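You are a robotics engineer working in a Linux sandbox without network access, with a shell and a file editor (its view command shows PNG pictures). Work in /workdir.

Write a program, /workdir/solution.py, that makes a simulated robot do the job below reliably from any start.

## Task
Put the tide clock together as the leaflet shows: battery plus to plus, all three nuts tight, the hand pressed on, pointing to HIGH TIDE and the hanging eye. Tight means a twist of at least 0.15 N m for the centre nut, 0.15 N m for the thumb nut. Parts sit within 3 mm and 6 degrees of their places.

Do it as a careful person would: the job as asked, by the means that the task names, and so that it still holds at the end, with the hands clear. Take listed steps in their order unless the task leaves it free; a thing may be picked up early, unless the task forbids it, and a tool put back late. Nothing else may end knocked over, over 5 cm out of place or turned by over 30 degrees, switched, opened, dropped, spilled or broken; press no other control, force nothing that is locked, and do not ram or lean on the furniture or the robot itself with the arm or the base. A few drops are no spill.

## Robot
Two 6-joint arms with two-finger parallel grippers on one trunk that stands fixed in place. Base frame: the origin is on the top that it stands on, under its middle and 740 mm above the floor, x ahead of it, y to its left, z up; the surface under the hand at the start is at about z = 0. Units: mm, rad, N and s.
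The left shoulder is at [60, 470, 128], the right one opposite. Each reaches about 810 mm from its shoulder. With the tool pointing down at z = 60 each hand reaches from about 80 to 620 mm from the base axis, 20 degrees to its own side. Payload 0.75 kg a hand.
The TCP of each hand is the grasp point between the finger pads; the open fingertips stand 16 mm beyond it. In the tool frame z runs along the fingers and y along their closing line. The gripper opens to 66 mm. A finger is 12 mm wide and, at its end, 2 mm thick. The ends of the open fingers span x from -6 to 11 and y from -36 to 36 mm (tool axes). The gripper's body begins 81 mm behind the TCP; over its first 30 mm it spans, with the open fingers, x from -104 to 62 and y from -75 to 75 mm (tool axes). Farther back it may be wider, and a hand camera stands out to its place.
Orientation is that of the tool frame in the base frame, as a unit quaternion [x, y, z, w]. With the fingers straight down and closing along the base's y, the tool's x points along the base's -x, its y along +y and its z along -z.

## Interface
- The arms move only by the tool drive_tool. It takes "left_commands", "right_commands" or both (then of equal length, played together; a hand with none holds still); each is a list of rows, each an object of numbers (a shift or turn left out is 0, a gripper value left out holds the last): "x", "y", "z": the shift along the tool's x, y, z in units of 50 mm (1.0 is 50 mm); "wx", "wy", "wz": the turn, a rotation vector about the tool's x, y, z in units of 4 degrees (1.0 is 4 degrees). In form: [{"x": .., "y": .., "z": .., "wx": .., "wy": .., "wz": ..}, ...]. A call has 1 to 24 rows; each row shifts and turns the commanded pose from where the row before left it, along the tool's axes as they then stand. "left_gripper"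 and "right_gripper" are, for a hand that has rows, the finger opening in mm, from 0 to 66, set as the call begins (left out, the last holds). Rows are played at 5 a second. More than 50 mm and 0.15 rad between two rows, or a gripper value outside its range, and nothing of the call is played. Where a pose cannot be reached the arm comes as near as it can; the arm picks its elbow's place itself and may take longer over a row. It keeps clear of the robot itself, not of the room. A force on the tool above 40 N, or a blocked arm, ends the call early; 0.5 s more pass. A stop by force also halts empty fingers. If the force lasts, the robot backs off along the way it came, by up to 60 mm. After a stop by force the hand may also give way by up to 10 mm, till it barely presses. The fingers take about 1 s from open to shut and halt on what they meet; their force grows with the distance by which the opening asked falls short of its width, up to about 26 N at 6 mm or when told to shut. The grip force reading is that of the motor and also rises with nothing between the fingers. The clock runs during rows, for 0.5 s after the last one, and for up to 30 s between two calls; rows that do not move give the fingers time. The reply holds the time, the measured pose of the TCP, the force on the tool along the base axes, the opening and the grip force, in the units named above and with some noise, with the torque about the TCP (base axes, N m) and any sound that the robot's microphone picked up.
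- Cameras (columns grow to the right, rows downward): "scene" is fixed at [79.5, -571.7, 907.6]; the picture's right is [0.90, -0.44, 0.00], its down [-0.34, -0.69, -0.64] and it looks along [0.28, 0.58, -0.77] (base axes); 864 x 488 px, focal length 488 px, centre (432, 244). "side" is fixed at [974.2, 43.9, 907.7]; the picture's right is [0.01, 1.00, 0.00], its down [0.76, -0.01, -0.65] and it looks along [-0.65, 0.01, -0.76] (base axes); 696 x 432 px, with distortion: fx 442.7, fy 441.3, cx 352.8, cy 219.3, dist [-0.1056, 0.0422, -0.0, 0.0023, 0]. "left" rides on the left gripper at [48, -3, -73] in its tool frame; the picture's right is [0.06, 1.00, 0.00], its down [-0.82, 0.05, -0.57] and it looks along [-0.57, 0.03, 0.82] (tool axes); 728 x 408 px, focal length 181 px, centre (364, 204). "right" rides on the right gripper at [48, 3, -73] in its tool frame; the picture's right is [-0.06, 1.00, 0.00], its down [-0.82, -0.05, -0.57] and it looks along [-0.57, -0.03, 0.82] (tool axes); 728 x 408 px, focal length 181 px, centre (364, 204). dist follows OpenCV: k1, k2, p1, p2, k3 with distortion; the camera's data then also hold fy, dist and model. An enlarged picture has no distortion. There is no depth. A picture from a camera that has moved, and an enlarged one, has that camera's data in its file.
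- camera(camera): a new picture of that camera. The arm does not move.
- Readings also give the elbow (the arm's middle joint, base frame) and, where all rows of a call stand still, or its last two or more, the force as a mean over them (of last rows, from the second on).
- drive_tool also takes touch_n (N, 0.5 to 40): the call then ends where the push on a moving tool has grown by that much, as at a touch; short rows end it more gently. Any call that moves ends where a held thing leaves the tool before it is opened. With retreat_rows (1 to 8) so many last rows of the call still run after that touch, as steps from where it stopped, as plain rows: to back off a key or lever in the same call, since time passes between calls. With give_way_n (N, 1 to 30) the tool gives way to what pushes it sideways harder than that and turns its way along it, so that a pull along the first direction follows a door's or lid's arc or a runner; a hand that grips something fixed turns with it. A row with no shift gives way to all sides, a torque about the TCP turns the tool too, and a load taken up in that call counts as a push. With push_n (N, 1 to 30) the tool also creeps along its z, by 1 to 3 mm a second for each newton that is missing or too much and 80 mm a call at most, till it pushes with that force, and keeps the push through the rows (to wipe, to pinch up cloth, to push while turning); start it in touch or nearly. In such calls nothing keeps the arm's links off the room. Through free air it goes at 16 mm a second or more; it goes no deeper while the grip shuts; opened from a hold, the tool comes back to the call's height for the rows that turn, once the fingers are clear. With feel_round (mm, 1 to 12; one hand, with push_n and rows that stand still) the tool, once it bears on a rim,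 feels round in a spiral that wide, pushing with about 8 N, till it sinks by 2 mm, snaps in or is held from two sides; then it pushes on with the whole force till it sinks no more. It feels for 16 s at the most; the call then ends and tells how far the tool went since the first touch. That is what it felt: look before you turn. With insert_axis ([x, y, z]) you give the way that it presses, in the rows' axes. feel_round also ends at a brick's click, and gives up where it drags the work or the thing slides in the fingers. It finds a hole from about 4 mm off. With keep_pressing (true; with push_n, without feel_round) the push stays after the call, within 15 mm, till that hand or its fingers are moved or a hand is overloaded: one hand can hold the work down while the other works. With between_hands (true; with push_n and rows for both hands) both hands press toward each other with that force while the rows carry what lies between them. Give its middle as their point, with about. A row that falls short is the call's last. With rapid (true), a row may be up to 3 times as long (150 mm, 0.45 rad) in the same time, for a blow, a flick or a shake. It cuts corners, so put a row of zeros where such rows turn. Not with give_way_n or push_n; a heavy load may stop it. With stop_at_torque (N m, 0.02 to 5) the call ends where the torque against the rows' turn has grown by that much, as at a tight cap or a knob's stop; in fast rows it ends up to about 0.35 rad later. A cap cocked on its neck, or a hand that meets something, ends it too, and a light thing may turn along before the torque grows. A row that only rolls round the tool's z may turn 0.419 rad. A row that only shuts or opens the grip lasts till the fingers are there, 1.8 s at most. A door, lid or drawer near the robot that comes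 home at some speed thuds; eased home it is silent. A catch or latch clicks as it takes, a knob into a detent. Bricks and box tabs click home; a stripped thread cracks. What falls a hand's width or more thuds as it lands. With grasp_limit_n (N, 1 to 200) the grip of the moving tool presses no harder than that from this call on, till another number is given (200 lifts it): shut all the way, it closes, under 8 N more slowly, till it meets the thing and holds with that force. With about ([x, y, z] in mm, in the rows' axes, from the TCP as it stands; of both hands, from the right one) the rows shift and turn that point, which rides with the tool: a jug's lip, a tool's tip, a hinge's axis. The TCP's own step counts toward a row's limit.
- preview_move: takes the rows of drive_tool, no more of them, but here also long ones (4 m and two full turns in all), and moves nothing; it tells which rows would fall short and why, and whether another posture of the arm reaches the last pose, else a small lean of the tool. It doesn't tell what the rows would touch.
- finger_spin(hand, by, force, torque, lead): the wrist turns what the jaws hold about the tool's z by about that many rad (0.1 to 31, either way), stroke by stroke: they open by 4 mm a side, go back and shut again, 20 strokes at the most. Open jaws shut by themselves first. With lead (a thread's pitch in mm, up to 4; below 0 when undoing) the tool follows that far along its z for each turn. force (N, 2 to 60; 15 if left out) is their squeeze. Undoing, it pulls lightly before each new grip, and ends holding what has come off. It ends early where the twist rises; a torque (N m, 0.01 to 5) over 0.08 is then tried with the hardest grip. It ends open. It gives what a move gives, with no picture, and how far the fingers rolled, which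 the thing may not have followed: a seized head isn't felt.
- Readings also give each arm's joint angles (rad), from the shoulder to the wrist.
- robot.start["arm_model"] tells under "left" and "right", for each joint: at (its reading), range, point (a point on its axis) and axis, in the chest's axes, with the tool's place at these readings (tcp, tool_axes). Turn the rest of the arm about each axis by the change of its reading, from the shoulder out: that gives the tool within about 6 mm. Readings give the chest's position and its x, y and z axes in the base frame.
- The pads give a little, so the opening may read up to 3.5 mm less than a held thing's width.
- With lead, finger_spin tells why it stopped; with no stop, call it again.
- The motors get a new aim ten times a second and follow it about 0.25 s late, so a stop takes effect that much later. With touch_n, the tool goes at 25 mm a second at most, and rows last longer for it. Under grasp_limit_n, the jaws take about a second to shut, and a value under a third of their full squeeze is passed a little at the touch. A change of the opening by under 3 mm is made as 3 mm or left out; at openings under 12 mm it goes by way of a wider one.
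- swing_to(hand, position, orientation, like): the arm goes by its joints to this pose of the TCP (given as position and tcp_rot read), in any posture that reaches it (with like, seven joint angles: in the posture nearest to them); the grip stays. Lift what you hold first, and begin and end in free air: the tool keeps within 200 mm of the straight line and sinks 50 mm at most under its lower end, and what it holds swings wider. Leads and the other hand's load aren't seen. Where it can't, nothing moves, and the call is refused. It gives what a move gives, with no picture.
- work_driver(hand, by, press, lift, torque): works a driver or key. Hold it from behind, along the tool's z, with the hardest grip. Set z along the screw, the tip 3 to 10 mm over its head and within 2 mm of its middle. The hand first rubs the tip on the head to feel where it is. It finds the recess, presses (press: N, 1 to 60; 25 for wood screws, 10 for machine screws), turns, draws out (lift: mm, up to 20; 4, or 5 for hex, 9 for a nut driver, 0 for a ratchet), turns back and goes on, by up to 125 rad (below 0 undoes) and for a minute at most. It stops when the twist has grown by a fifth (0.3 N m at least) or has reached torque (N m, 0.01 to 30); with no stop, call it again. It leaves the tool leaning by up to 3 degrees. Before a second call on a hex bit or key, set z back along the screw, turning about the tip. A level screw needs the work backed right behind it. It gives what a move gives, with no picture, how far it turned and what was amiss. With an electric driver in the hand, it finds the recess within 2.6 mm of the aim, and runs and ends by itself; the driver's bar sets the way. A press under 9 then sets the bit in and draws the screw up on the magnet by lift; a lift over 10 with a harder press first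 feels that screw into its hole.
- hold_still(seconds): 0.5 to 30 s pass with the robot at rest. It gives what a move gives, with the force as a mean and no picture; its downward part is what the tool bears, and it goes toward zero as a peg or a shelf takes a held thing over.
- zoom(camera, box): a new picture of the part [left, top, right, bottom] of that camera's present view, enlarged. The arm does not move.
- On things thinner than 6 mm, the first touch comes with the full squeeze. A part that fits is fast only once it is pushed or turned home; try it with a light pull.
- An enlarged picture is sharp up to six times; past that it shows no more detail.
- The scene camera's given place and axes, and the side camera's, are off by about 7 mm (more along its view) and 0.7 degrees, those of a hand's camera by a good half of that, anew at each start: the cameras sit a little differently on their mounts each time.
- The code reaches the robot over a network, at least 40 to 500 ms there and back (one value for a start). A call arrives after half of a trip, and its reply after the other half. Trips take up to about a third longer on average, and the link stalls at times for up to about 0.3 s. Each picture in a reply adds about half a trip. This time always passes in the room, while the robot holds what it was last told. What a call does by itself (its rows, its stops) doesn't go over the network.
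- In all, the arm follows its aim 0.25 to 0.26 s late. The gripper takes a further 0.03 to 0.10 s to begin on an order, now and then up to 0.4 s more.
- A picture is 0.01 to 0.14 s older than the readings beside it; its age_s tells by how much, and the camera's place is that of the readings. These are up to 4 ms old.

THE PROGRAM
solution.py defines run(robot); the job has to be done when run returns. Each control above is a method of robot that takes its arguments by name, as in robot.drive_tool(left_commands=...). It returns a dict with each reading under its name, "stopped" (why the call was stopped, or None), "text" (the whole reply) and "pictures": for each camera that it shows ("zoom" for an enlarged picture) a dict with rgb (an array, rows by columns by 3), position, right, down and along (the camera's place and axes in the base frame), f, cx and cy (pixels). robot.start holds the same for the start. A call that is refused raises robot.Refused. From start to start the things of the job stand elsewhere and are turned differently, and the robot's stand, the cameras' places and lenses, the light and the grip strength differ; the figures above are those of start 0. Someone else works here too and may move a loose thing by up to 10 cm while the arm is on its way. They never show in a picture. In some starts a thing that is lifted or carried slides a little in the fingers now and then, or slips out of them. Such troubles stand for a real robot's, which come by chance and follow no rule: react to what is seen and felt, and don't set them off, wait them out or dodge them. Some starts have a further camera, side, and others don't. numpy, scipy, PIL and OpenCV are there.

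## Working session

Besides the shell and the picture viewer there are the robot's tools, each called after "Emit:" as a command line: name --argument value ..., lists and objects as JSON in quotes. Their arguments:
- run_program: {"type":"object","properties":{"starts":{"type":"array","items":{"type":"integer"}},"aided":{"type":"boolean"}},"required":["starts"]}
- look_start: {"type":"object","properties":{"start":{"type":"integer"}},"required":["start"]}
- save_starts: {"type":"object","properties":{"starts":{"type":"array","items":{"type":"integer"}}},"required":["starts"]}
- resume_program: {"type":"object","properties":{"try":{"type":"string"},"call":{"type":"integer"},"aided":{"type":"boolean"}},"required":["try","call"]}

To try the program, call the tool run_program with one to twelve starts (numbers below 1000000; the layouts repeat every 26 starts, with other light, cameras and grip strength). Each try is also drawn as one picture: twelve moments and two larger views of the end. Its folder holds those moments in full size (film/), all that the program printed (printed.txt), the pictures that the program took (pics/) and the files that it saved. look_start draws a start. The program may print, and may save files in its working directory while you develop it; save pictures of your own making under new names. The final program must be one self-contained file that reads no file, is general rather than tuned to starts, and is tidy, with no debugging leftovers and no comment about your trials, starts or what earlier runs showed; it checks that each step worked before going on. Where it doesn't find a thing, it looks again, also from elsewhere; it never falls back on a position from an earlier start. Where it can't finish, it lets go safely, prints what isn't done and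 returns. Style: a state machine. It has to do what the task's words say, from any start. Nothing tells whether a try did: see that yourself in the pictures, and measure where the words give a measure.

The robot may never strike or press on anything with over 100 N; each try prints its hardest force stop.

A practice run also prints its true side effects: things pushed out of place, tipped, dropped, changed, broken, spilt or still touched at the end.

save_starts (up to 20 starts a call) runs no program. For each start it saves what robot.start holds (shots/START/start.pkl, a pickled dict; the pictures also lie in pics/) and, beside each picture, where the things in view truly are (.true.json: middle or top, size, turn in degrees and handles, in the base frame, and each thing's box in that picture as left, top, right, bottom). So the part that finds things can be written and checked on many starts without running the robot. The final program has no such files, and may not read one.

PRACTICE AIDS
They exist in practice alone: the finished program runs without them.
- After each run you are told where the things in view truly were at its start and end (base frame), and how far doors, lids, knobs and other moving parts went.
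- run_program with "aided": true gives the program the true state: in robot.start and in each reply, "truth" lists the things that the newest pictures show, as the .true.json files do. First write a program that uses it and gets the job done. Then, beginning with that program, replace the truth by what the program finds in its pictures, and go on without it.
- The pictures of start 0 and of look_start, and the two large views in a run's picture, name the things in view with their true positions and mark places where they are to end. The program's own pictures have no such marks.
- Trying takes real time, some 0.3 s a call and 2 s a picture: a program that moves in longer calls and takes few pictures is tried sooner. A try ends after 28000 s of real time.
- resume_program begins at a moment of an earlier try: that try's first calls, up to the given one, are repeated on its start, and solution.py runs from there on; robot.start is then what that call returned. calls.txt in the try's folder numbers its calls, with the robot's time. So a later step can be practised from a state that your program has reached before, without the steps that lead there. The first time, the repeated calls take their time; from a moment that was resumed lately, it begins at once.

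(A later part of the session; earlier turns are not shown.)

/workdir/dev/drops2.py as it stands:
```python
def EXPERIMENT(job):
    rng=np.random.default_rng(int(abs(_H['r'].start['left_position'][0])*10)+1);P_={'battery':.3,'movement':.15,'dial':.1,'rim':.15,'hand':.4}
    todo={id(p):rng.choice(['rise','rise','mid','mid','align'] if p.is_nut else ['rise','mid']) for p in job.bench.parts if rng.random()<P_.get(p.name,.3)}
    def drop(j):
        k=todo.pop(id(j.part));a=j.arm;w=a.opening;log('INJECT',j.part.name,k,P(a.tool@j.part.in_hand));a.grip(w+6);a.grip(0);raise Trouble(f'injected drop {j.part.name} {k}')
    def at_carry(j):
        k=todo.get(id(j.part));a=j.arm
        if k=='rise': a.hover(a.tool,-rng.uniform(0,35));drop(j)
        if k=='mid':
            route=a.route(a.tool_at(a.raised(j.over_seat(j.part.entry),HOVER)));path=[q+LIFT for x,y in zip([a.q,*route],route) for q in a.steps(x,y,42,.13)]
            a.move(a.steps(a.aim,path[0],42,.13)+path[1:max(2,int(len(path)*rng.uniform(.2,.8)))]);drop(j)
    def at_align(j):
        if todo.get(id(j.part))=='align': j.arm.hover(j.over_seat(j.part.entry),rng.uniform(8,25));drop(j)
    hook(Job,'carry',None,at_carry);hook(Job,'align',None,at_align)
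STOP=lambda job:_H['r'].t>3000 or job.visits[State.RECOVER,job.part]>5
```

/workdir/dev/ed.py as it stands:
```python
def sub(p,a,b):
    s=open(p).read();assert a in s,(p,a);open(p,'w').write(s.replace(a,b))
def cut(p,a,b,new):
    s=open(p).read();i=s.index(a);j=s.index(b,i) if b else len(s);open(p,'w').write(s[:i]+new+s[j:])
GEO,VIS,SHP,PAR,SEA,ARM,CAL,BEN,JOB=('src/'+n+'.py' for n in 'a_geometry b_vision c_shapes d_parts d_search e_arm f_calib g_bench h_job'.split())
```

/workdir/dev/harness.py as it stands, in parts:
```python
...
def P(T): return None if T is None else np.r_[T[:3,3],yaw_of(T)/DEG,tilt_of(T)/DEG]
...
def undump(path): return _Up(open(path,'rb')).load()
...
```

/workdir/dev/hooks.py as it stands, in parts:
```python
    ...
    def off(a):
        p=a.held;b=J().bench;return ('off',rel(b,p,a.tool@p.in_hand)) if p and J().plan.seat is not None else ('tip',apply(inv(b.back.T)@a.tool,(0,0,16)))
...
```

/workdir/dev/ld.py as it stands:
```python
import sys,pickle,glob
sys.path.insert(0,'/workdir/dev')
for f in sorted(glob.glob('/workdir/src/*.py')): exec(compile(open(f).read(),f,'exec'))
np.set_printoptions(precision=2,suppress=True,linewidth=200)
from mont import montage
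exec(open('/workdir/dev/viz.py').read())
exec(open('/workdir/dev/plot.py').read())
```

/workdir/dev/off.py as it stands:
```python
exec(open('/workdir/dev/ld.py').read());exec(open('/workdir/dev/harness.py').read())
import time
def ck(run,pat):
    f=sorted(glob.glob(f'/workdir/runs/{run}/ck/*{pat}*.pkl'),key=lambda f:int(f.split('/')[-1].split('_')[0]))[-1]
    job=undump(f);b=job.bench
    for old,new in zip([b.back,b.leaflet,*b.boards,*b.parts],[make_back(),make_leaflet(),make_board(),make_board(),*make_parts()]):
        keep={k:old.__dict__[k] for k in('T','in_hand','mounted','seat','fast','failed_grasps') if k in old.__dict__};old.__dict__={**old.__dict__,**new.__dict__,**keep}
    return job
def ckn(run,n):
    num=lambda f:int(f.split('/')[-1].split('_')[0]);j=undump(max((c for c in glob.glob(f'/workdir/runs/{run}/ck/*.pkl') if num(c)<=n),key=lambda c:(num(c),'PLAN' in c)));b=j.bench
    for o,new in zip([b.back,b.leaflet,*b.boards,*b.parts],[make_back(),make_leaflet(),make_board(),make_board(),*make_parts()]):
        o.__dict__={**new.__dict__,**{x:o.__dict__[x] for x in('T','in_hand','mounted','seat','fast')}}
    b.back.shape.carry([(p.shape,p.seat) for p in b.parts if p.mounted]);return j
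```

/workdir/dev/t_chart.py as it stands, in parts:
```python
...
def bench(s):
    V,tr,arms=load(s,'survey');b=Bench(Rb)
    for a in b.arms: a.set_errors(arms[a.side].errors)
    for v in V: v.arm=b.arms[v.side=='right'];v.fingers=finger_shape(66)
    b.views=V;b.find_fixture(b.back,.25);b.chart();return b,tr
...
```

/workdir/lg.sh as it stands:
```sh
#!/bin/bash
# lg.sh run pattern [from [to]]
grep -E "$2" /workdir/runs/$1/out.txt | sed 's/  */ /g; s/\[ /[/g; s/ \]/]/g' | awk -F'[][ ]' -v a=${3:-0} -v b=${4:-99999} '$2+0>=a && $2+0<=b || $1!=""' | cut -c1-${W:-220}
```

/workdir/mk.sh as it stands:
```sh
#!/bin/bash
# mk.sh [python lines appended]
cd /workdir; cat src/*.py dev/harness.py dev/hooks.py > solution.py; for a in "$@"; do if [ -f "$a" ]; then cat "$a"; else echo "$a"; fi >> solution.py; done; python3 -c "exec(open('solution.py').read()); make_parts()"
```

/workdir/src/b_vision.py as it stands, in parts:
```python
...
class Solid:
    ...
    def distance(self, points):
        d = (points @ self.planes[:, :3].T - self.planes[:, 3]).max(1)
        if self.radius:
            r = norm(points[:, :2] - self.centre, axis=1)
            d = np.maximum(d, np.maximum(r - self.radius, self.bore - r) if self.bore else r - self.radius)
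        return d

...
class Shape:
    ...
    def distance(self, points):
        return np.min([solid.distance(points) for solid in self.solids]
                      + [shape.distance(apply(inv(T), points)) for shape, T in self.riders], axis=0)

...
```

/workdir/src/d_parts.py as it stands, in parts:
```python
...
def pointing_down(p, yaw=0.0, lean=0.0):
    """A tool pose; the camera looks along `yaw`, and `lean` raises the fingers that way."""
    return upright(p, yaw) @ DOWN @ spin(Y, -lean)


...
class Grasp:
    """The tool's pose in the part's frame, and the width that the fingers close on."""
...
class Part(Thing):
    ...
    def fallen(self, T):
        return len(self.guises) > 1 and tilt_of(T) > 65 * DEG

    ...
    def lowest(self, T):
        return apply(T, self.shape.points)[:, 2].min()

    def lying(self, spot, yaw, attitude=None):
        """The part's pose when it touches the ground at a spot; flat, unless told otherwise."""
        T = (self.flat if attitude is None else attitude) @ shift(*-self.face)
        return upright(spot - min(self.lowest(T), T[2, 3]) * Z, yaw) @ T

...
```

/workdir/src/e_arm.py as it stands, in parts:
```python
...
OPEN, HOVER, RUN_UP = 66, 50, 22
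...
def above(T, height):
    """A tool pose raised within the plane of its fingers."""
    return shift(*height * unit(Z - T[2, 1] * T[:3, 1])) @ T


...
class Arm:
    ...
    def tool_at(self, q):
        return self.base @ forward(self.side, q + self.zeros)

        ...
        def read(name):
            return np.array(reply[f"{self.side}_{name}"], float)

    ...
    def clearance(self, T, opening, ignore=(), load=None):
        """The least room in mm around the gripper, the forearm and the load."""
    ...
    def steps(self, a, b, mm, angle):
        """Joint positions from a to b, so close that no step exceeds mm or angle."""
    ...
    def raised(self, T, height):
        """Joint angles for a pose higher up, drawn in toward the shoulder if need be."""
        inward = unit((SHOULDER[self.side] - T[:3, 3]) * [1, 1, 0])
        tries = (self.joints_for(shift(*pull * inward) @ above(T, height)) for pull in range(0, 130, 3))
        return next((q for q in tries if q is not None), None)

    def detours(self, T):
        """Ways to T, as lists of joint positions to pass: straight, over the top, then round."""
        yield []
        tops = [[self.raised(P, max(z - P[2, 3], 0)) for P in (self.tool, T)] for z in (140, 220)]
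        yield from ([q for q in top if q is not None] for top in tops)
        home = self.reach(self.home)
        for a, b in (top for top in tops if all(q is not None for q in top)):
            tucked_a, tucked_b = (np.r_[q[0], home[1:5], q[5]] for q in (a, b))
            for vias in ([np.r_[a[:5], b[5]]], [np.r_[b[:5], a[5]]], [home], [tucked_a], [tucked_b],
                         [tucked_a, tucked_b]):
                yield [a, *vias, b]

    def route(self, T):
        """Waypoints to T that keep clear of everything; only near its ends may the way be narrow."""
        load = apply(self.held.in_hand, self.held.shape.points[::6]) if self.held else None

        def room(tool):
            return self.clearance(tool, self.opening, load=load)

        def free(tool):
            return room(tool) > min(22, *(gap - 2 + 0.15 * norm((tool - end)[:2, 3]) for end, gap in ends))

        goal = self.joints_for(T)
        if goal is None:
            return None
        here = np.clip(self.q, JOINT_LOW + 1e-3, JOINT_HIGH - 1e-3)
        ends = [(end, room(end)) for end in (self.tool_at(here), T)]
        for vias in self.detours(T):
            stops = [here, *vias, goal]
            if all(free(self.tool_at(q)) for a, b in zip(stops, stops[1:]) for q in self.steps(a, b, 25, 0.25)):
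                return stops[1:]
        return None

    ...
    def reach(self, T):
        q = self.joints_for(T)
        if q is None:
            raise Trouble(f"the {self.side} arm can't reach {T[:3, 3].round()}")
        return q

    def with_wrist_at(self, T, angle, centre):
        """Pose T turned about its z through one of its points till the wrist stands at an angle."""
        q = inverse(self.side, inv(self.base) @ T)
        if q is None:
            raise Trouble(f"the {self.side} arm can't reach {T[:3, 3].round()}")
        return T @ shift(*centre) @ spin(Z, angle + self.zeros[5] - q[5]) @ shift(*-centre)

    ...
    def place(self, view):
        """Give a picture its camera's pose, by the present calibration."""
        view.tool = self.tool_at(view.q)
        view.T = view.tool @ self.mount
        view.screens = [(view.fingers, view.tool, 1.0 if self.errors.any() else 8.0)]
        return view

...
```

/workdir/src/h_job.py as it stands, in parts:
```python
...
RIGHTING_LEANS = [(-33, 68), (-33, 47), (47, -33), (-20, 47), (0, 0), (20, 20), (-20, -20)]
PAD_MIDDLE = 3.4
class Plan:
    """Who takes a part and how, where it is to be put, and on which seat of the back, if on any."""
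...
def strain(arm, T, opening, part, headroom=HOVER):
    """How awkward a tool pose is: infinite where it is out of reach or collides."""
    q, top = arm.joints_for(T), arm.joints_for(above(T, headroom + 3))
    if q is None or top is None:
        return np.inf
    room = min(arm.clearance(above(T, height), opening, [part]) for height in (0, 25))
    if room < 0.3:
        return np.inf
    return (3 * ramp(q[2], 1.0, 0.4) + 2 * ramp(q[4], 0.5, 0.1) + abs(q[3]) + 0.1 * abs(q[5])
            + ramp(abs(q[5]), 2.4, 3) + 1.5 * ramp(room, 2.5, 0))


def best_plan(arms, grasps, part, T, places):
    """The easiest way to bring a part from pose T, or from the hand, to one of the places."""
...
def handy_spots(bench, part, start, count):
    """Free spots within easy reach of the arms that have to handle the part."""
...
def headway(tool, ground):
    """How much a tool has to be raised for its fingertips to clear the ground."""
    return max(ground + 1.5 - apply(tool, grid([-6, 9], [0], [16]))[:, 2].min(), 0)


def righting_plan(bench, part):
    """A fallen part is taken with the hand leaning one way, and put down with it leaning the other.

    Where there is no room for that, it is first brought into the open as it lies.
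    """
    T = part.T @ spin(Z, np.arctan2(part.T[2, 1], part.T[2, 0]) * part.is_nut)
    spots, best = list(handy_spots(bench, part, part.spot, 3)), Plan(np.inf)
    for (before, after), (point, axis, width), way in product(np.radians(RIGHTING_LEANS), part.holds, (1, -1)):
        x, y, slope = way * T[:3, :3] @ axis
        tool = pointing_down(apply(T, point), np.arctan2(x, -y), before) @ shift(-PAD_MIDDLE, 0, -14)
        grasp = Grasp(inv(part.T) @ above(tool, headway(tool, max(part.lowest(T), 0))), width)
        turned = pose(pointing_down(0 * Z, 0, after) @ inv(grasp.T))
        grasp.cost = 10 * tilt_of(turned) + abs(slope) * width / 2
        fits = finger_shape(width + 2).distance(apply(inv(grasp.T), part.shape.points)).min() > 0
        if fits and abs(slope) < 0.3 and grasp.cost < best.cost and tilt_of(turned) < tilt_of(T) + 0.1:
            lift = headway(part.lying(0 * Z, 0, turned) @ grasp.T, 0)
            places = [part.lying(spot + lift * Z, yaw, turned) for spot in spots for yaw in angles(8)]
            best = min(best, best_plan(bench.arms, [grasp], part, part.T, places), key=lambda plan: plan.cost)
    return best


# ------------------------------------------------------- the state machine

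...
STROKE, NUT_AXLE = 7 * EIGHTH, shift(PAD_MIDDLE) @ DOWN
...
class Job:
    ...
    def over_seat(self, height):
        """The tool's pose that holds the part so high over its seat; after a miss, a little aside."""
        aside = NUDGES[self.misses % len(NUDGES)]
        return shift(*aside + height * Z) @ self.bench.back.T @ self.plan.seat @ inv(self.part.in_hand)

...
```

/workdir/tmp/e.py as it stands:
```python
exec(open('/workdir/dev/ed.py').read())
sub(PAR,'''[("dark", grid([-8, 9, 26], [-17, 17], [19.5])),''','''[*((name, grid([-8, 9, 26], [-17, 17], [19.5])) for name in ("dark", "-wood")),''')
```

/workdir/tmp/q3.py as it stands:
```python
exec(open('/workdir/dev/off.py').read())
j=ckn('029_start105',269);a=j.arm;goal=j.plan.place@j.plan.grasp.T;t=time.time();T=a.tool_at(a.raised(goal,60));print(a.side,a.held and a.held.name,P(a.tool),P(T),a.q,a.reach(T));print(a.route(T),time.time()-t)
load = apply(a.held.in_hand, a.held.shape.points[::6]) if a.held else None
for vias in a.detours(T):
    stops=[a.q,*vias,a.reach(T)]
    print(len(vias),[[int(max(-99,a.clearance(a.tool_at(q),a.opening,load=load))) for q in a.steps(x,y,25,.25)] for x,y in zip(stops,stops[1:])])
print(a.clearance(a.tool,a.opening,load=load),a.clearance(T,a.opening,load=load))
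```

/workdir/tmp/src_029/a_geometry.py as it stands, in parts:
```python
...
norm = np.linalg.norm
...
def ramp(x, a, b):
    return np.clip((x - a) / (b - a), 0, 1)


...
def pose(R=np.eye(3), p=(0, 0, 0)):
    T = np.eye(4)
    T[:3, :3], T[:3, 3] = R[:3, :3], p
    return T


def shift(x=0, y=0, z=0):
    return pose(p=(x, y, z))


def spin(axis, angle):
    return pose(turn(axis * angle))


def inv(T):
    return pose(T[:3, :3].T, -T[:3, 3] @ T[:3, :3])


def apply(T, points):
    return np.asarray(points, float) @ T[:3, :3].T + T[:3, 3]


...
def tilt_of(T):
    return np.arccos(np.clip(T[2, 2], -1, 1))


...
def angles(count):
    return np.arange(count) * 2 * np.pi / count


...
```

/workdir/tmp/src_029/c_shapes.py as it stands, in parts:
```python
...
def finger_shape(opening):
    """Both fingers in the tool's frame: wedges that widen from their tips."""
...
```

```bash
cd /workdir && cat > tmp/e1.py <<'EOF'
exec(open('dev/ed.py').read())
sub(ARM,'''            for vias in ([np.r_[a[:5], b[5]]], [np.r_[b[:5], a[5]]], [home], [tucked_a], [tucked_b],
                         [tucked_a, tucked_b]):
''','''            for vias in ([np.r_[a[:5], b[5]]], [np.r_[b[:5], a[5]]], [tucked_a, tucked_b],
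                         [home], [tucked_a, home], [home, tucked_b]):
''')
EOF
python3 tmp/e1.py && ./mk.sh && python3 tmp/q3.py | head -3; cat src/c_shapes.py | sed -n 165,180p; cat dev/audit.py; cat dev/hooks.py | head -80
```

```text
right centre nut [   1.71 -139.87  189.54 -112.04  179.55] [130.72  68.1   79.51 109.45 179.52] [ 1.78 -0.06  1.77 -0.01  1.43 -0.72] [ 1.46  0.74  0.94 -0.    1.47 -0.35]
[array([ 1.78, -0.06,  1.77, -0.01,  1.43, -0.72]), array([ 1.78, -0.37,  1.91, -0.  ,  1.59, -0.72]), array([ 0.  , -0.37,  1.91, -0.  ,  1.59,  0.03]), array([ 1.46,  0.74,  0.74, -0.  ,  1.67, -0.35]), array([ 1.46,  0.74,  0.94, -0.  ,  1.47, -0.35])] 0.10820841789245605
0 [[-19, -23, -21, -18, -25, -27, -22, -30, -13, 0, 19, 34]]
        s.cylinder(78, 0, 190, shoulder[:2])
    return s


@lru_cache
def gripper_points(opening):
    """Points on the gripper's hull in the tool's frame, and the room each should keep."""
    points = [(x, way * (opening / 2 + y), 16 - up)
              for up in (0, 4, 8, 14, 20, 28, 36, 46, 58, 72, 86) for way in (1, -1)
              for x in np.linspace(-6 - 0.15 * up, 9 + 0.21 * up + max(up - 58, 0) / 2, 4)
              for y in np.linspace(0, 2 + 0.42 * up, 2 + up // 25)]
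    points += [(x, y, z) for x in np.linspace(-104, 62, 7) for y in np.linspace(-75, 75, 7)
               for z in (-81, -140) if z == -81 or abs(y) == 75 or x in (-104, 62)]
    points = np.array(points)
    return points, np.minimum(0.1 * (16 - points[:, 2]), 10)
def _audit(job):
    b=job.bench;log('AUDIT truth',[truth(n) for n in('battery','movement','dial','nut','hand','rim','back')])
    for nut in [p for p in b.parts if p.is_nut and p.mounted][::-1]:
        try:
            job.part=nut;job.arm,job.wound=_H['w',id(nut)];a=job.arm;nut.T=b.back.T@nut.seat
            ws=[job.wound%EIGHTH+k*EIGHTH for k in range(-2,3)];c=[]
            for w in ws:
                job.wound=w;c.append(abs(wrap(yaw_of(inv(b.back.T)@job.nut_grip(0)@DOWN),np.pi)))
            job.wound=ws[int(np.argmin(c))] if nut is b.centre_nut else ws[2]
            a.hover(job.nut_grip(0),HOVER+10);a.grip(34);job.bear_on_nut();M=[]
            for i in range(7): a.twist(-0.08,NUT_AXLE);M.append((float(a.torque[2]),a.opening))
            log('AUDIT',nut.name,M);print('audit',nut.name,[m[0] for m in M]);a.withdraw();nut.T=None
        except Exception as e: log('AUDIT fail',_tb.format_exc());a.withdraw();nut.T=None
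def EXPERIMENT(job):
    b=job.bench
    if int(_H['r'].start['left_position'][0]*10)%2: b.parts[6:]=b.parts[:5:-1];log('SWAPPED');print('swapped')
    hook(Job,'note_flats',lambda r,j:_H.__setitem__(('w',id(j.part)),(j.arm,j.wound)))
    hook(Job,'finish',None,_audit)
STOP=lambda job:_H['r'].t>2500
def hooks():
    J=lambda:_H['job']
    hook(None,'fit_errors',lambda r,arm,f,S,*a: len(S)>=9 and not dump((arm.side,f,S,r,arm.errors),f'd/calib_{arm.side}.pkl') and log('calib',arm.side,P(r),arm.errors/ERROR_SIZES))
    hook(None,'candidates',lambda r,v,p,*a,**k: log('cand',p.name,[(round(float(m),2),apply(T,p.face).round().tolist()) for m,T in r[:3]]))
    def rel(b,p,T): s=b.nearest_seat(p,T);return between(b.back.T@pose(p=s[:3,3]),T@pose(s.T))*D6
    def insp(T,b,p,g):
        V=_H['views'];log('inspect',p.name,P(T),'marks',np.array(_H['marks'][-2:]),truth(p.name),*(('off',rel(b,p,T),truth('back')) if T is not None and len(p.seats) and b.offset(p,T)[0]<15 else ()));snap('insp'+p.name,V,[(p.shape,g if T is None else T)]);dump((V,p.name,g,T),f"d/{V[0].n}_insp.pkl")
    hook(None,'close_fit',lambda r,*a:_H.__setitem__('marks',_H.get('marks',[])[-5:]+[r[0]]))
    hook(Bench,'inspect',insp,lambda *a:_H.__setitem__('marks',[]))
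    def gl(ok,b,arm,t,*a):
        V=_H['views'][-1:];f=fit(V,t.shape,t.T,spread(.1,.1),.5);log('glance',t.name,ok,round(f.share,2),f.count,*((apply(inv(b.back.T),t.T[:3,3]),truth(t.name),truth('dial'),truth('back')) if J().state.name=='SCREW' and t.is_nut else (between(_H['gT'],t.T)*D6,)));snap('gl'+t.name,V,[(t.shape,t.T)]);dump((V,t.name,_H['gT'],t.T),f"d/{V[0].n}_gl.pkl")
    hook(Bench,'glance',gl,lambda b,arm,t,*a:_H.__setitem__('gT',t.T))
    def bs(ok,b,arm):
        V=_H['views'][-1:];t=b.back;f=fit(V,t.shape,t.T,spread((1,1,.05),.003),2);log('stands',ok,round(f.share,2),f.count,between(_H['gT'],t.T)[:3],truth('back'));snap('stands',V,[(t.shape,t.T)]);dump((V,t.name,_H['gT'],t.T),f"d/{V[0].n}_bs.pkl")
    hook(Bench,'back_stands',bs,lambda b,arm:_H.__setitem__('gT',b.back.T))
    def guard(nm):
        old=getattr(Job,nm)
        def new(j):
            try: return old(j)
            except Exception as e:
                if not isinstance(e,Trouble): log('BUG',_tb.format_exc())
                raise
        setattr(Job,nm,new)
    for s in State:
        if s is not State.END: guard(s.name.lower())
    def wl(ok,b,arm):
        V=_H['views'][-1:];p=arm.held;f=fit(V,p.shape,V[0].tool@p.in_hand,spread(.1,.1),.5);log('load',p.name,round(f.share,2),'change',between(_H['ih'],p.in_hand)*D6,'vs plan',between(np.eye(4),p.in_hand@J().plan.grasp.T)*D6,'w',arm.opening);snap('load'+p.name,V,[(p.shape,V[0].tool@p.in_hand)]);dump((V,p.name,_H['ih'],p.in_hand),f"d/{V[0].n}_load.pkl")
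    hook(Bench,'watch_load',wl,lambda b,arm:_H.__setitem__('ih',arm.held.in_hand))
    hook(Arm,'descend',lambda r,a,T,*x,**k: log('descend',a.side,between(T@shift(z=16),a.tool@shift(z=16))*D6,'F',a.force))
    hook(Job,'plan_pick',lambda r,j: log('plan',j.part.name,'relay' if j.plan.seat is None else 'direct',round(float(j.plan.cost),2),j.plan.arm.side,'lean',round(j.plan.grasp.lean/DEG),j.plan.opening,P(j.plan.place)))
    def off(a):
        p=a.held;b=J().bench;return ('off',rel(b,p,a.tool@p.in_hand)) if p and J().plan.seat is not None else ('tip',apply(inv(b.back.T)@a.tool,(0,0,16)))
    _H['off']=off
    for nm in('bear','roll','twist'): hook(Arm,nm,lambda r,a,*x,nm=nm,**k: log(nm,*[round(float(v),2) for v in x if np.isscalar(v)],*off(a),'F',a.force,'Mz',a.torque[2],'lag',round((a.aim-a.q)[5]*1e3),'w',a.opening,r or ''))
    hook(Arm,'sink',None,lambda a,T:log('  stage0',*off(a),a.force))
    hook(Arm,'grip',lambda r,a,o,*x,**k: log('grip',round(o),a.opening))
    hook(Arm,'drive',lambda r,a,*x,**k: _sys._getframe(2).f_code.co_name in('sink','bear') and log('  stage',_sys._getframe(2).f_code.co_name,*off(a),a.force))
    class T2(Trouble):
        def __init__(s,m): super().__init__(m[:90]);log('TROUBLE',m[:150])
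    globals()['Trouble']=T2
```

```bash
cd /workdir && cat > tmp/q4.py <<'EOF'
exec(open('/workdir/dev/off.py').read())
from collections import Counter
C=Counter()
for run in sorted(glob.glob('runs/027_start*'))+sorted(glob.glob('runs/029_start*')):
    for f in sorted(glob.glob(run+'/ck/*.pkl')):
        nm=f.split('/')[-1];n=int(nm.split('_')[0])
        kind='CARRY' if '_CARRY_' in nm else 'PICK' if '_PICK_' in nm and 'PLAN' not in nm else 'LAY' if 'LAY_DOWN' in nm else 'PARK' if 'LOCATE_BACK' in nm else None
        if not kind: continue
        try:
            j=undump(f);a=j.arm
            if a is None: continue
            if kind=='PARK': T=a.home
            else:
                G=j.over_seat(j.part.entry) if kind=='CARRY' else j.part.T@j.plan.grasp.T if kind=='PICK' else j.plan.place@j.plan.grasp.T
                if kind=='CARRY' and j.part.is_nut: G=a.with_wrist_at(G,-STROKE/2,j.part.in_hand[:3,3])
                top=a.raised(G,HOVER);T=G if top is None else a.tool_at(top)
            r=a.route(T);C[kind,None if r is None else len(r)]+=1
            if r is None: print('none',run,nm,P(a.tool),P(T))
        except Exception as e: C[kind,'err '+str(e)[:40]]+=1
print(sorted(C.items(),key=str))
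EOF
timeout 550 python3 tmp/q4.py
```

```text
none runs/029_start107 539_LAY_DOWN_rim.pkl [ 320.7  -185.29  107.78    1.78  179.19] [132.6   95.33  92.   -90.   180.  ]
[(('CARRY', 1), 121), (('CARRY', 3), 68), (('CARRY', 4), 1), (('LAY', 1), 23), (('LAY', 3), 14), (('LAY', 4), 4), (('LAY', 5), 12), (('LAY', None), 1), (('PARK', 1), 291), (('PARK', 3), 1), (('PICK', 1), 214), (('PICK', 3), 24), (('PICK', 4), 9), (('PICK', 5), 4)]
```

```bash
cd /workdir && cat > tmp/q3.py <<'EOF'
exec(open('/workdir/dev/off.py').read())
j=undump('runs/029_start107/ck/539_LAY_DOWN_rim.pkl');a=j.arm;goal=j.plan.place@j.plan.grasp.T;t=time.time();T=a.tool_at(a.raised(goal,60));print(a.side,a.held and a.held.name,P(a.tool),P(T),a.q,a.reach(T));print(a.route(T),time.time()-t)
load = apply(a.held.in_hand, a.held.shape.points[::6]) if a.held else None
for vias in a.detours(T):
    stops=[a.q,*vias,a.reach(T)]
    print(len(vias),[[int(max(-99,a.clearance(a.tool_at(q),a.opening,load=load))) for q in a.steps(x,y,25,.25)] for x,y in zip(stops,stops[1:])])
print(a.clearance(a.tool,a.opening,load=load),a.clearance(T,a.opening,load=load))
EOF
python3 tmp/q3.py; W=150 ./lg.sh runs/029_start107 '.' 536 548 | head -30
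```

```text
right rim [ 320.7  -185.29  107.78    1.78  179.19] [132.6   95.33 102.    90.   180.  ] [ 0.85  0.16  1.78 -0.02  1.24 -0.07] [ 1.46  0.92  0.51 -0.03  1.72 -1.77]
None 0.48230862617492676
0 [[61, 64, 67, 68, 70, 41, 16, 9, 8, 8, 22, 30, 29, 15, 3]]
2 [[74, 90], [94, 98, 101, 104, 105, 107, 107, 46, 44, 42, 42, 40, 25, 11, 0], [1, 3]]
2 [[80, 102, 124, 146, 159], [162, 169, 170, 163, 156, 135, 110, 87, 66, 47, 31, 19, 7, -5], [-5, -2, 0, 0, 1, 3]]
3 [[74, 90], [90, 90, 90, 89, 89, 89, 90], [94, 98, 101, 104, 105, 46, 46, 46, 45, 44, 49, 55, 37, 18, 0], [1, 3]]
3 [[74, 90], [94, 98, 101, 104, 106, 107, 107, 107, 107, 44, 43, 40, 44, 42, 26], [37, 42, 42, 39, 22, 0, 0], [1, 3]]
4 [[74, 90], [108, 125, 140, 154, 145, 125, 118], [118, 115, 112, 111, 112, 114, 111, 95, 99, 92], [72, 53, 37, 26, 3, -18, -26, -25, -20, -14, -12, -10, -4, -4, 0, 0], [1, 3]]
3 [[74, 90], [99, 107, 115, 123, 130, 138, 145, 159, 158, 156, 147, 138, 128, 119, 119], [122, 130, 138, 146, 153, 160, 166, 174, 181, 189, 189, 186, 136, 122, 104, 104, 105, 108, 113, 119, 126, 134, 132, 125, 118, 110, 102, 106, 93, 65, 58, 46, 30, 15, 0], [1, 3]]
4 [[74, 90], [108, 125, 140, 154, 145, 125, 118], [118, 118, 118, 118, 119, 119, 119, 119, 119], [122, 130, 138, 146, 153, 160, 166, 174, 181, 189, 189, 186, 136, 122, 104, 104, 105, 108, 113, 119, 126, 134, 132, 125, 118, 110, 102, 106, 93, 65, 58, 46, 30, 15, 0], [1, 3]]
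4 [[74, 90], [99, 107, 115, 123, 130, 138, 145, 159, 158, 156, 147, 138, 128, 119, 119], [119, 119, 119, 117, 115, 114, 113, 114, 116, 118, 118, 118, 108, 103, 92], [72, 53, 37, 26, 3, -18, -26, -25, -20, -14, -12, -10, -4, -4, 0, 0], [1, 3]]
3 [[80, 102, 124, 146, 159], [156, 157, 156, 158, 163, 169, 170], [174, 176, 170, 163, 156, 142, 124, 106, 88, 70, 51, 32, 13, -5], [-5, -2, 0, 0, 1, 3]]
3 [[80, 102, 124, 146, 159], [164, 170, 170, 163, 156, 148, 140, 131, 113, 94, 75, 55, 36, 15], [26, 28, 21, 7, -11, -19, -5], [-5, -2, 0, 0, 1, 3]]
4 [[80, 102, 124, 146, 159], [175, 182, 171, 149, 127, 118], [118, 115, 112, 111, 112, 114, 111, 95, 99, 92], [73, 55, 39, 28, 10, -9, -29, -21, -22, -20, -14, -14, -10, -9, -5], [-5, -2, 0, 0, 1, 3]]
3 [[80, 102, 124, 146, 159], [154, 159, 166, 182, 184, 179, 174, 165, 156, 147, 137, 128, 120, 119], [124, 129, 137, 144, 149, 155, 162, 168, 175, 182, 190, 187, 138, 132, 133, 137, 143, 151, 159, 153, 148, 142, 135, 127, 110, 93, 77, 61, 46, 28, 11, -5], [-5, -2, 0, 0, 1, 3]]
4 [[80, 102, 124, 146, 159], [175, 182, 171, 149, 127, 118], [118, 118, 118, 118, 119, 119, 119, 119, 119], [124, 129, 137, 144, 149, 155, 162, 168, 175, 182, 190, 187, 138, 132, 133, 137, 143, 151, 159, 153, 148, 142, 135, 127, 110, 93, 77, 61, 46, 28, 11, -5], [-5, -2, 0, 0, 1, 3]]
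4 [[80, 102, 124, 146, 159], [154, 159, 166, 182, 184, 179, 174, 165, 156, 147, 137, 128, 120, 119], [119, 119, 119, 117, 115, 114, 113, 114, 115, 118, 118, 118, 108, 103, 92], [73, 55, 39, 28, 10, -9, -29, -21, -22, -20, -14, -14, -10, -9, -5], [-5, -2, 0, 0, 1, 3]]
58.22713345837258 3.3623858277172687grep: /workdir/runs/runs/029_start107/out.txt: No such file or directory
```

```bash
cd /workdir && cat > tmp/e1.py <<'EOF'
exec(open('dev/ed.py').read())
sub(ARM,'''        def free(tool):
            return room(tool) > min(22, *(gap - 2 + 0.15 * norm((tool - end)[:2, 3]) for end, gap in ends))
''','''        def spare(tool):
            return room(tool) - min(24, *(gap + 0.15 * norm((tool - end)[:2, 3]) for end, gap in ends))
''')
sub(ARM,'''        for vias in self.detours(T):
            stops = [here, *vias, goal]
            if all(free(self.tool_at(q)) for a, b in zip(stops, stops[1:]) for q in self.steps(a, b, 25, 0.25)):
                return stops[1:]
''','''        for slack in (2, 7):
            for vias in self.detours(T):
                stops = [here, *vias, goal]
                path = (q for a, b in zip(stops, stops[1:]) for q in self.steps(a, b, 25, 0.25))
                if all(spare(self.tool_at(q)) > -slack for q in path):
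                    return stops[1:]
''')
sub(JOB,'''    return (3 * ramp(q[2], 1.0, 0.4) + 2 * ramp(q[4], 0.5, 0.1) + abs(q[3]) + 0.1 * abs(q[5])
            + ramp(abs(q[5]), 2.4, 3) + 1.5 * ramp(room, 2.5, 0))
''','''    room_over = arm.clearance(above(T, headroom), opening, [part])
    return (3 * ramp(q[2], 1.0, 0.4) + 2 * ramp(q[4], 0.5, 0.1) + abs(q[3]) + 0.1 * abs(q[5])
            + ramp(abs(q[5]), 2.4, 3) + 1.5 * ramp(room, 2.5, 0) + 2 * ramp(room_over, 15, 0))
''')
EOF
python3 tmp/e1.py && ./mk.sh && python3 tmp/q3.py | head -2; timeout 500 python3 tmp/q2.py 2>&1 | cut -c1-200
```

```text
right rim [ 320.7  -185.29  107.78    1.78  179.19] [132.6   95.33 102.    90.   180.  ] [ 0.85  0.16  1.78 -0.02  1.24 -0.07] [ 1.46  0.92  0.51 -0.03  1.72 -1.77]
[array([ 0.85,  0.13,  1.71, -0.02,  1.34, -0.07]), array([ 1.46,  0.9 ,  0.42, -0.03,  1.84, -1.77]), array([ 1.46,  0.92,  0.51, -0.03,  1.72, -1.77])] 0.5390095710754395
from [191.5   50.06   6.1 ] axis [ 0.01 -0.   -1.  ]
   left 19.5 [140.09 131.94  12.33] [ 0.98  0.01 -0.17] 1.4s
   left 17.6 [ 98.   169.91  12.33] [-0.   -0.98 -0.17] 0.8s
   left 17.5 [ 50.   201.91  12.33] [-0.   -0.98 -0.17] 0.8s
   left 7.0 [ 94.73 164.     9.73] [ 0.54 -0.    0.84] 0.6s
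from [137.81 134.02  11.45] axis [ 1.    0.01 -0.  ]
   left 15.9 [ 98.   170.    11.71] [-0. -1. -0.] 0.9s
   left 15.8 [ 50.   202.    11.71] [-0. -1. -0.] 0.7s
   left 5.3 [ 95.64 164.     8.29] [ 0.39 -0.    0.92] 0.6s
from [ 98.82 171.74  11.81] axis [ 0.01 -1.   -0.01]
   left 15.8 [ 50.   202.    11.68] [-0.   -1.   -0.01] 0.7s
   left 5.4 [ 95.6  164.     8.35] [ 0.4  -0.    0.92] 0.6s
from [ 158.5 -146.5   11. ] axis [-1.  0.  0.]
   right 4.0 [131.04   4.     7.68] [-0.17  0.    0.98] 0.7s
from [ 185.5 -308.7   11. ] axis [-0. -1.  0.]
   right 16.0 [130.    10.    11.68] [ 0. -1.  0.] 0.7s
   left 4.7 [144.96 132.     7.68] [ 0.17 -0.    0.98] 0.8s
[array([ 1.78, -0.06,  1.77, -0.01,  1.43, -0.72]), array([ 1.78, -0.37,  1.91, -0.  ,  1.59, -0.72]), array([ 0.  , -0.37,  1.91, -0.  ,  1.59,  0.03]), array([ 1.46,  0.74,  0.74, -0.  ,  1.67, -0.3
104 [341.3  102.69] right 2.93 False [ 341.3   102.69   18.98 -177.65    0.  ] q3 0.95 0.5s 
106 [288.42  98.14] right 2.07 False [288.42  98.14  18.52  -1.08   0.  ] q3 0.88 0.3s 
109 [303.75  95.78] right 1.52 False [303.75  95.78  18.    -0.72   0.  ] q3 0.75 0.2s 
111 [311.35  95.07] right 1.37 False [311.35  95.07  18.39 177.7    0.  ] q3 0.79 0.2s 
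112 [303.16  81.17] right 0.78 False [ 303.16   81.17   18.12 -176.38    0.  ] q3 0.9 0.1s 
```

```bash
cd /workdir && cat > tmp/e1.py <<'EOF'
exec(open('dev/ed.py').read())
cut(JOB,'def righting_plan','# ------------------------------------------------------- the state machine','''def tipping_plan(bench, part, start, spots, yaws):
    """A fallen part is taken with the hand leaning one way, and put down with it leaning the other."""
    T, best = start @ spin(Z, np.arctan2(start[2, 1], start[2, 0]) * part.is_nut), Plan(np.inf)
    for (before, after), (point, axis, width), way in product(np.radians(RIGHTING_LEANS), part.holds, (1, -1)):
        x, y, slope = way * T[:3, :3] @ axis
        tool = pointing_down(apply(T, point), np.arctan2(x, -y), before) @ shift(-PAD_MIDDLE, 0, -14)
        grasp = Grasp(inv(start) @ above(tool, headway(tool, max(part.lowest(T), 0))), width)
        turned = pose(pointing_down(0 * Z, 0, after) @ inv(grasp.T))
        grasp.cost = 10 * tilt_of(turned) + abs(slope) * width / 2
        fits = finger_shape(width + 2).distance(apply(inv(grasp.T), part.shape.points)).min() > 0
        if fits and abs(slope) < 0.3 and grasp.cost < best.cost and tilt_of(turned) < tilt_of(T) + 0.1:
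            lift = headway(part.lying(0 * Z, 0, turned) @ grasp.T, 0)
            places = [part.lying(spot + lift * Z, yaw, turned) for spot in spots for yaw in yaws]
            best = min(best, best_plan(bench.arms, [grasp], part, start, places), key=lambda plan: plan.cost)
    return best


def righting_plan(bench, part):
    """Where one move can't right a part, it is laid in the open, turned so that the next one can."""
    spots, yaws = list(handy_spots(bench, part, part.spot, 3)), angles(8)
    plan = tipping_plan(bench, part, part.T, spots, yaws)
    if plan.arm is None or not part.fallen(plan.place):
        return plan
    firsts = [plan] + [tipping_plan(bench, part, part.T, spots, [yaw]) for yaw in yaws]
    return min((first for first in firsts if first.arm),
               key=lambda first: first.cost + tipping_plan(bench, part, first.place, spots, yaws).cost)


''')
EOF
python3 tmp/e1.py && ./mk.sh && timeout 500 python3 tmp/q2.py 2>&1 | cut -c1-120 | head -18
```

```text
from [191.5   50.06   6.1 ] axis [ 0.01 -0.   -1.  ]
   left 19.7 [178.06 126.09  12.33] [-0.01  0.98 -0.17] 8.3s
   left 7.0 [208.55 178.55   8.12] [0.24 0.24 0.94] 0.9s
from [137.81 134.02  11.45] axis [ 1.    0.01 -0.  ]
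   left 16.1 [104.   164.    11.71] [-1.  0. -0.] 4.2s
   left 3.6 [130.   210.94   8.3 ] [0.   0.18 0.98] 0.8s
from [ 98.82 171.74  11.81] axis [ 0.01 -1.   -0.01]
   left 16.0 [ 56.   196.    11.68] [-1.    0.   -0.01] 3.1s
   left 3.8 [ 96.9  164.     7.71] [ 0.18 -0.    0.98] 0.8s
from [ 158.5 -146.5   11. ] axis [-1.  0.  0.]
   right 4.0 [131.04   4.     7.68] [-0.17  0.    0.98] 0.7s
from [ 185.5 -308.7   11. ] axis [-0. -1.  0.]
   right 16.0 [141.76  40.24  11.68] [ 0.71 -0.71  0.  ] 4.5s
   left 3.5 [144.96 148.     7.68] [0.17 0.   0.98] 0.8s
[array([ 1.78, -0.06,  1.77, -0.01,  1.43, -0.72]), array([ 1.78, -0.37,  1.91, -0.  ,  1.59, -0.72]), array([ 0.  , -0.
104 [341.3  102.69] right 2.93 False [ 341.3   102.69   18.98 -177.65    0.  ] q3 0.95 0.5s 
106 [288.42  98.14] right 2.07 False [288.42  98.14  18.52  -1.08   0.  ] q3 0.88 0.3s 
109 [303.75  95.78] right 1.52 False [303.75  95.78  18.    -0.72   0.  ] q3 0.75 0.2s 
```

```bash
cd /workdir && ./mk.sh dev/drops2.py && rm -rf tmp/src_030 && cp -r src tmp/src_030 && df -h /workdir | tail -1
```

```text
/dev/vda        252G   21G   61G  26% /
```

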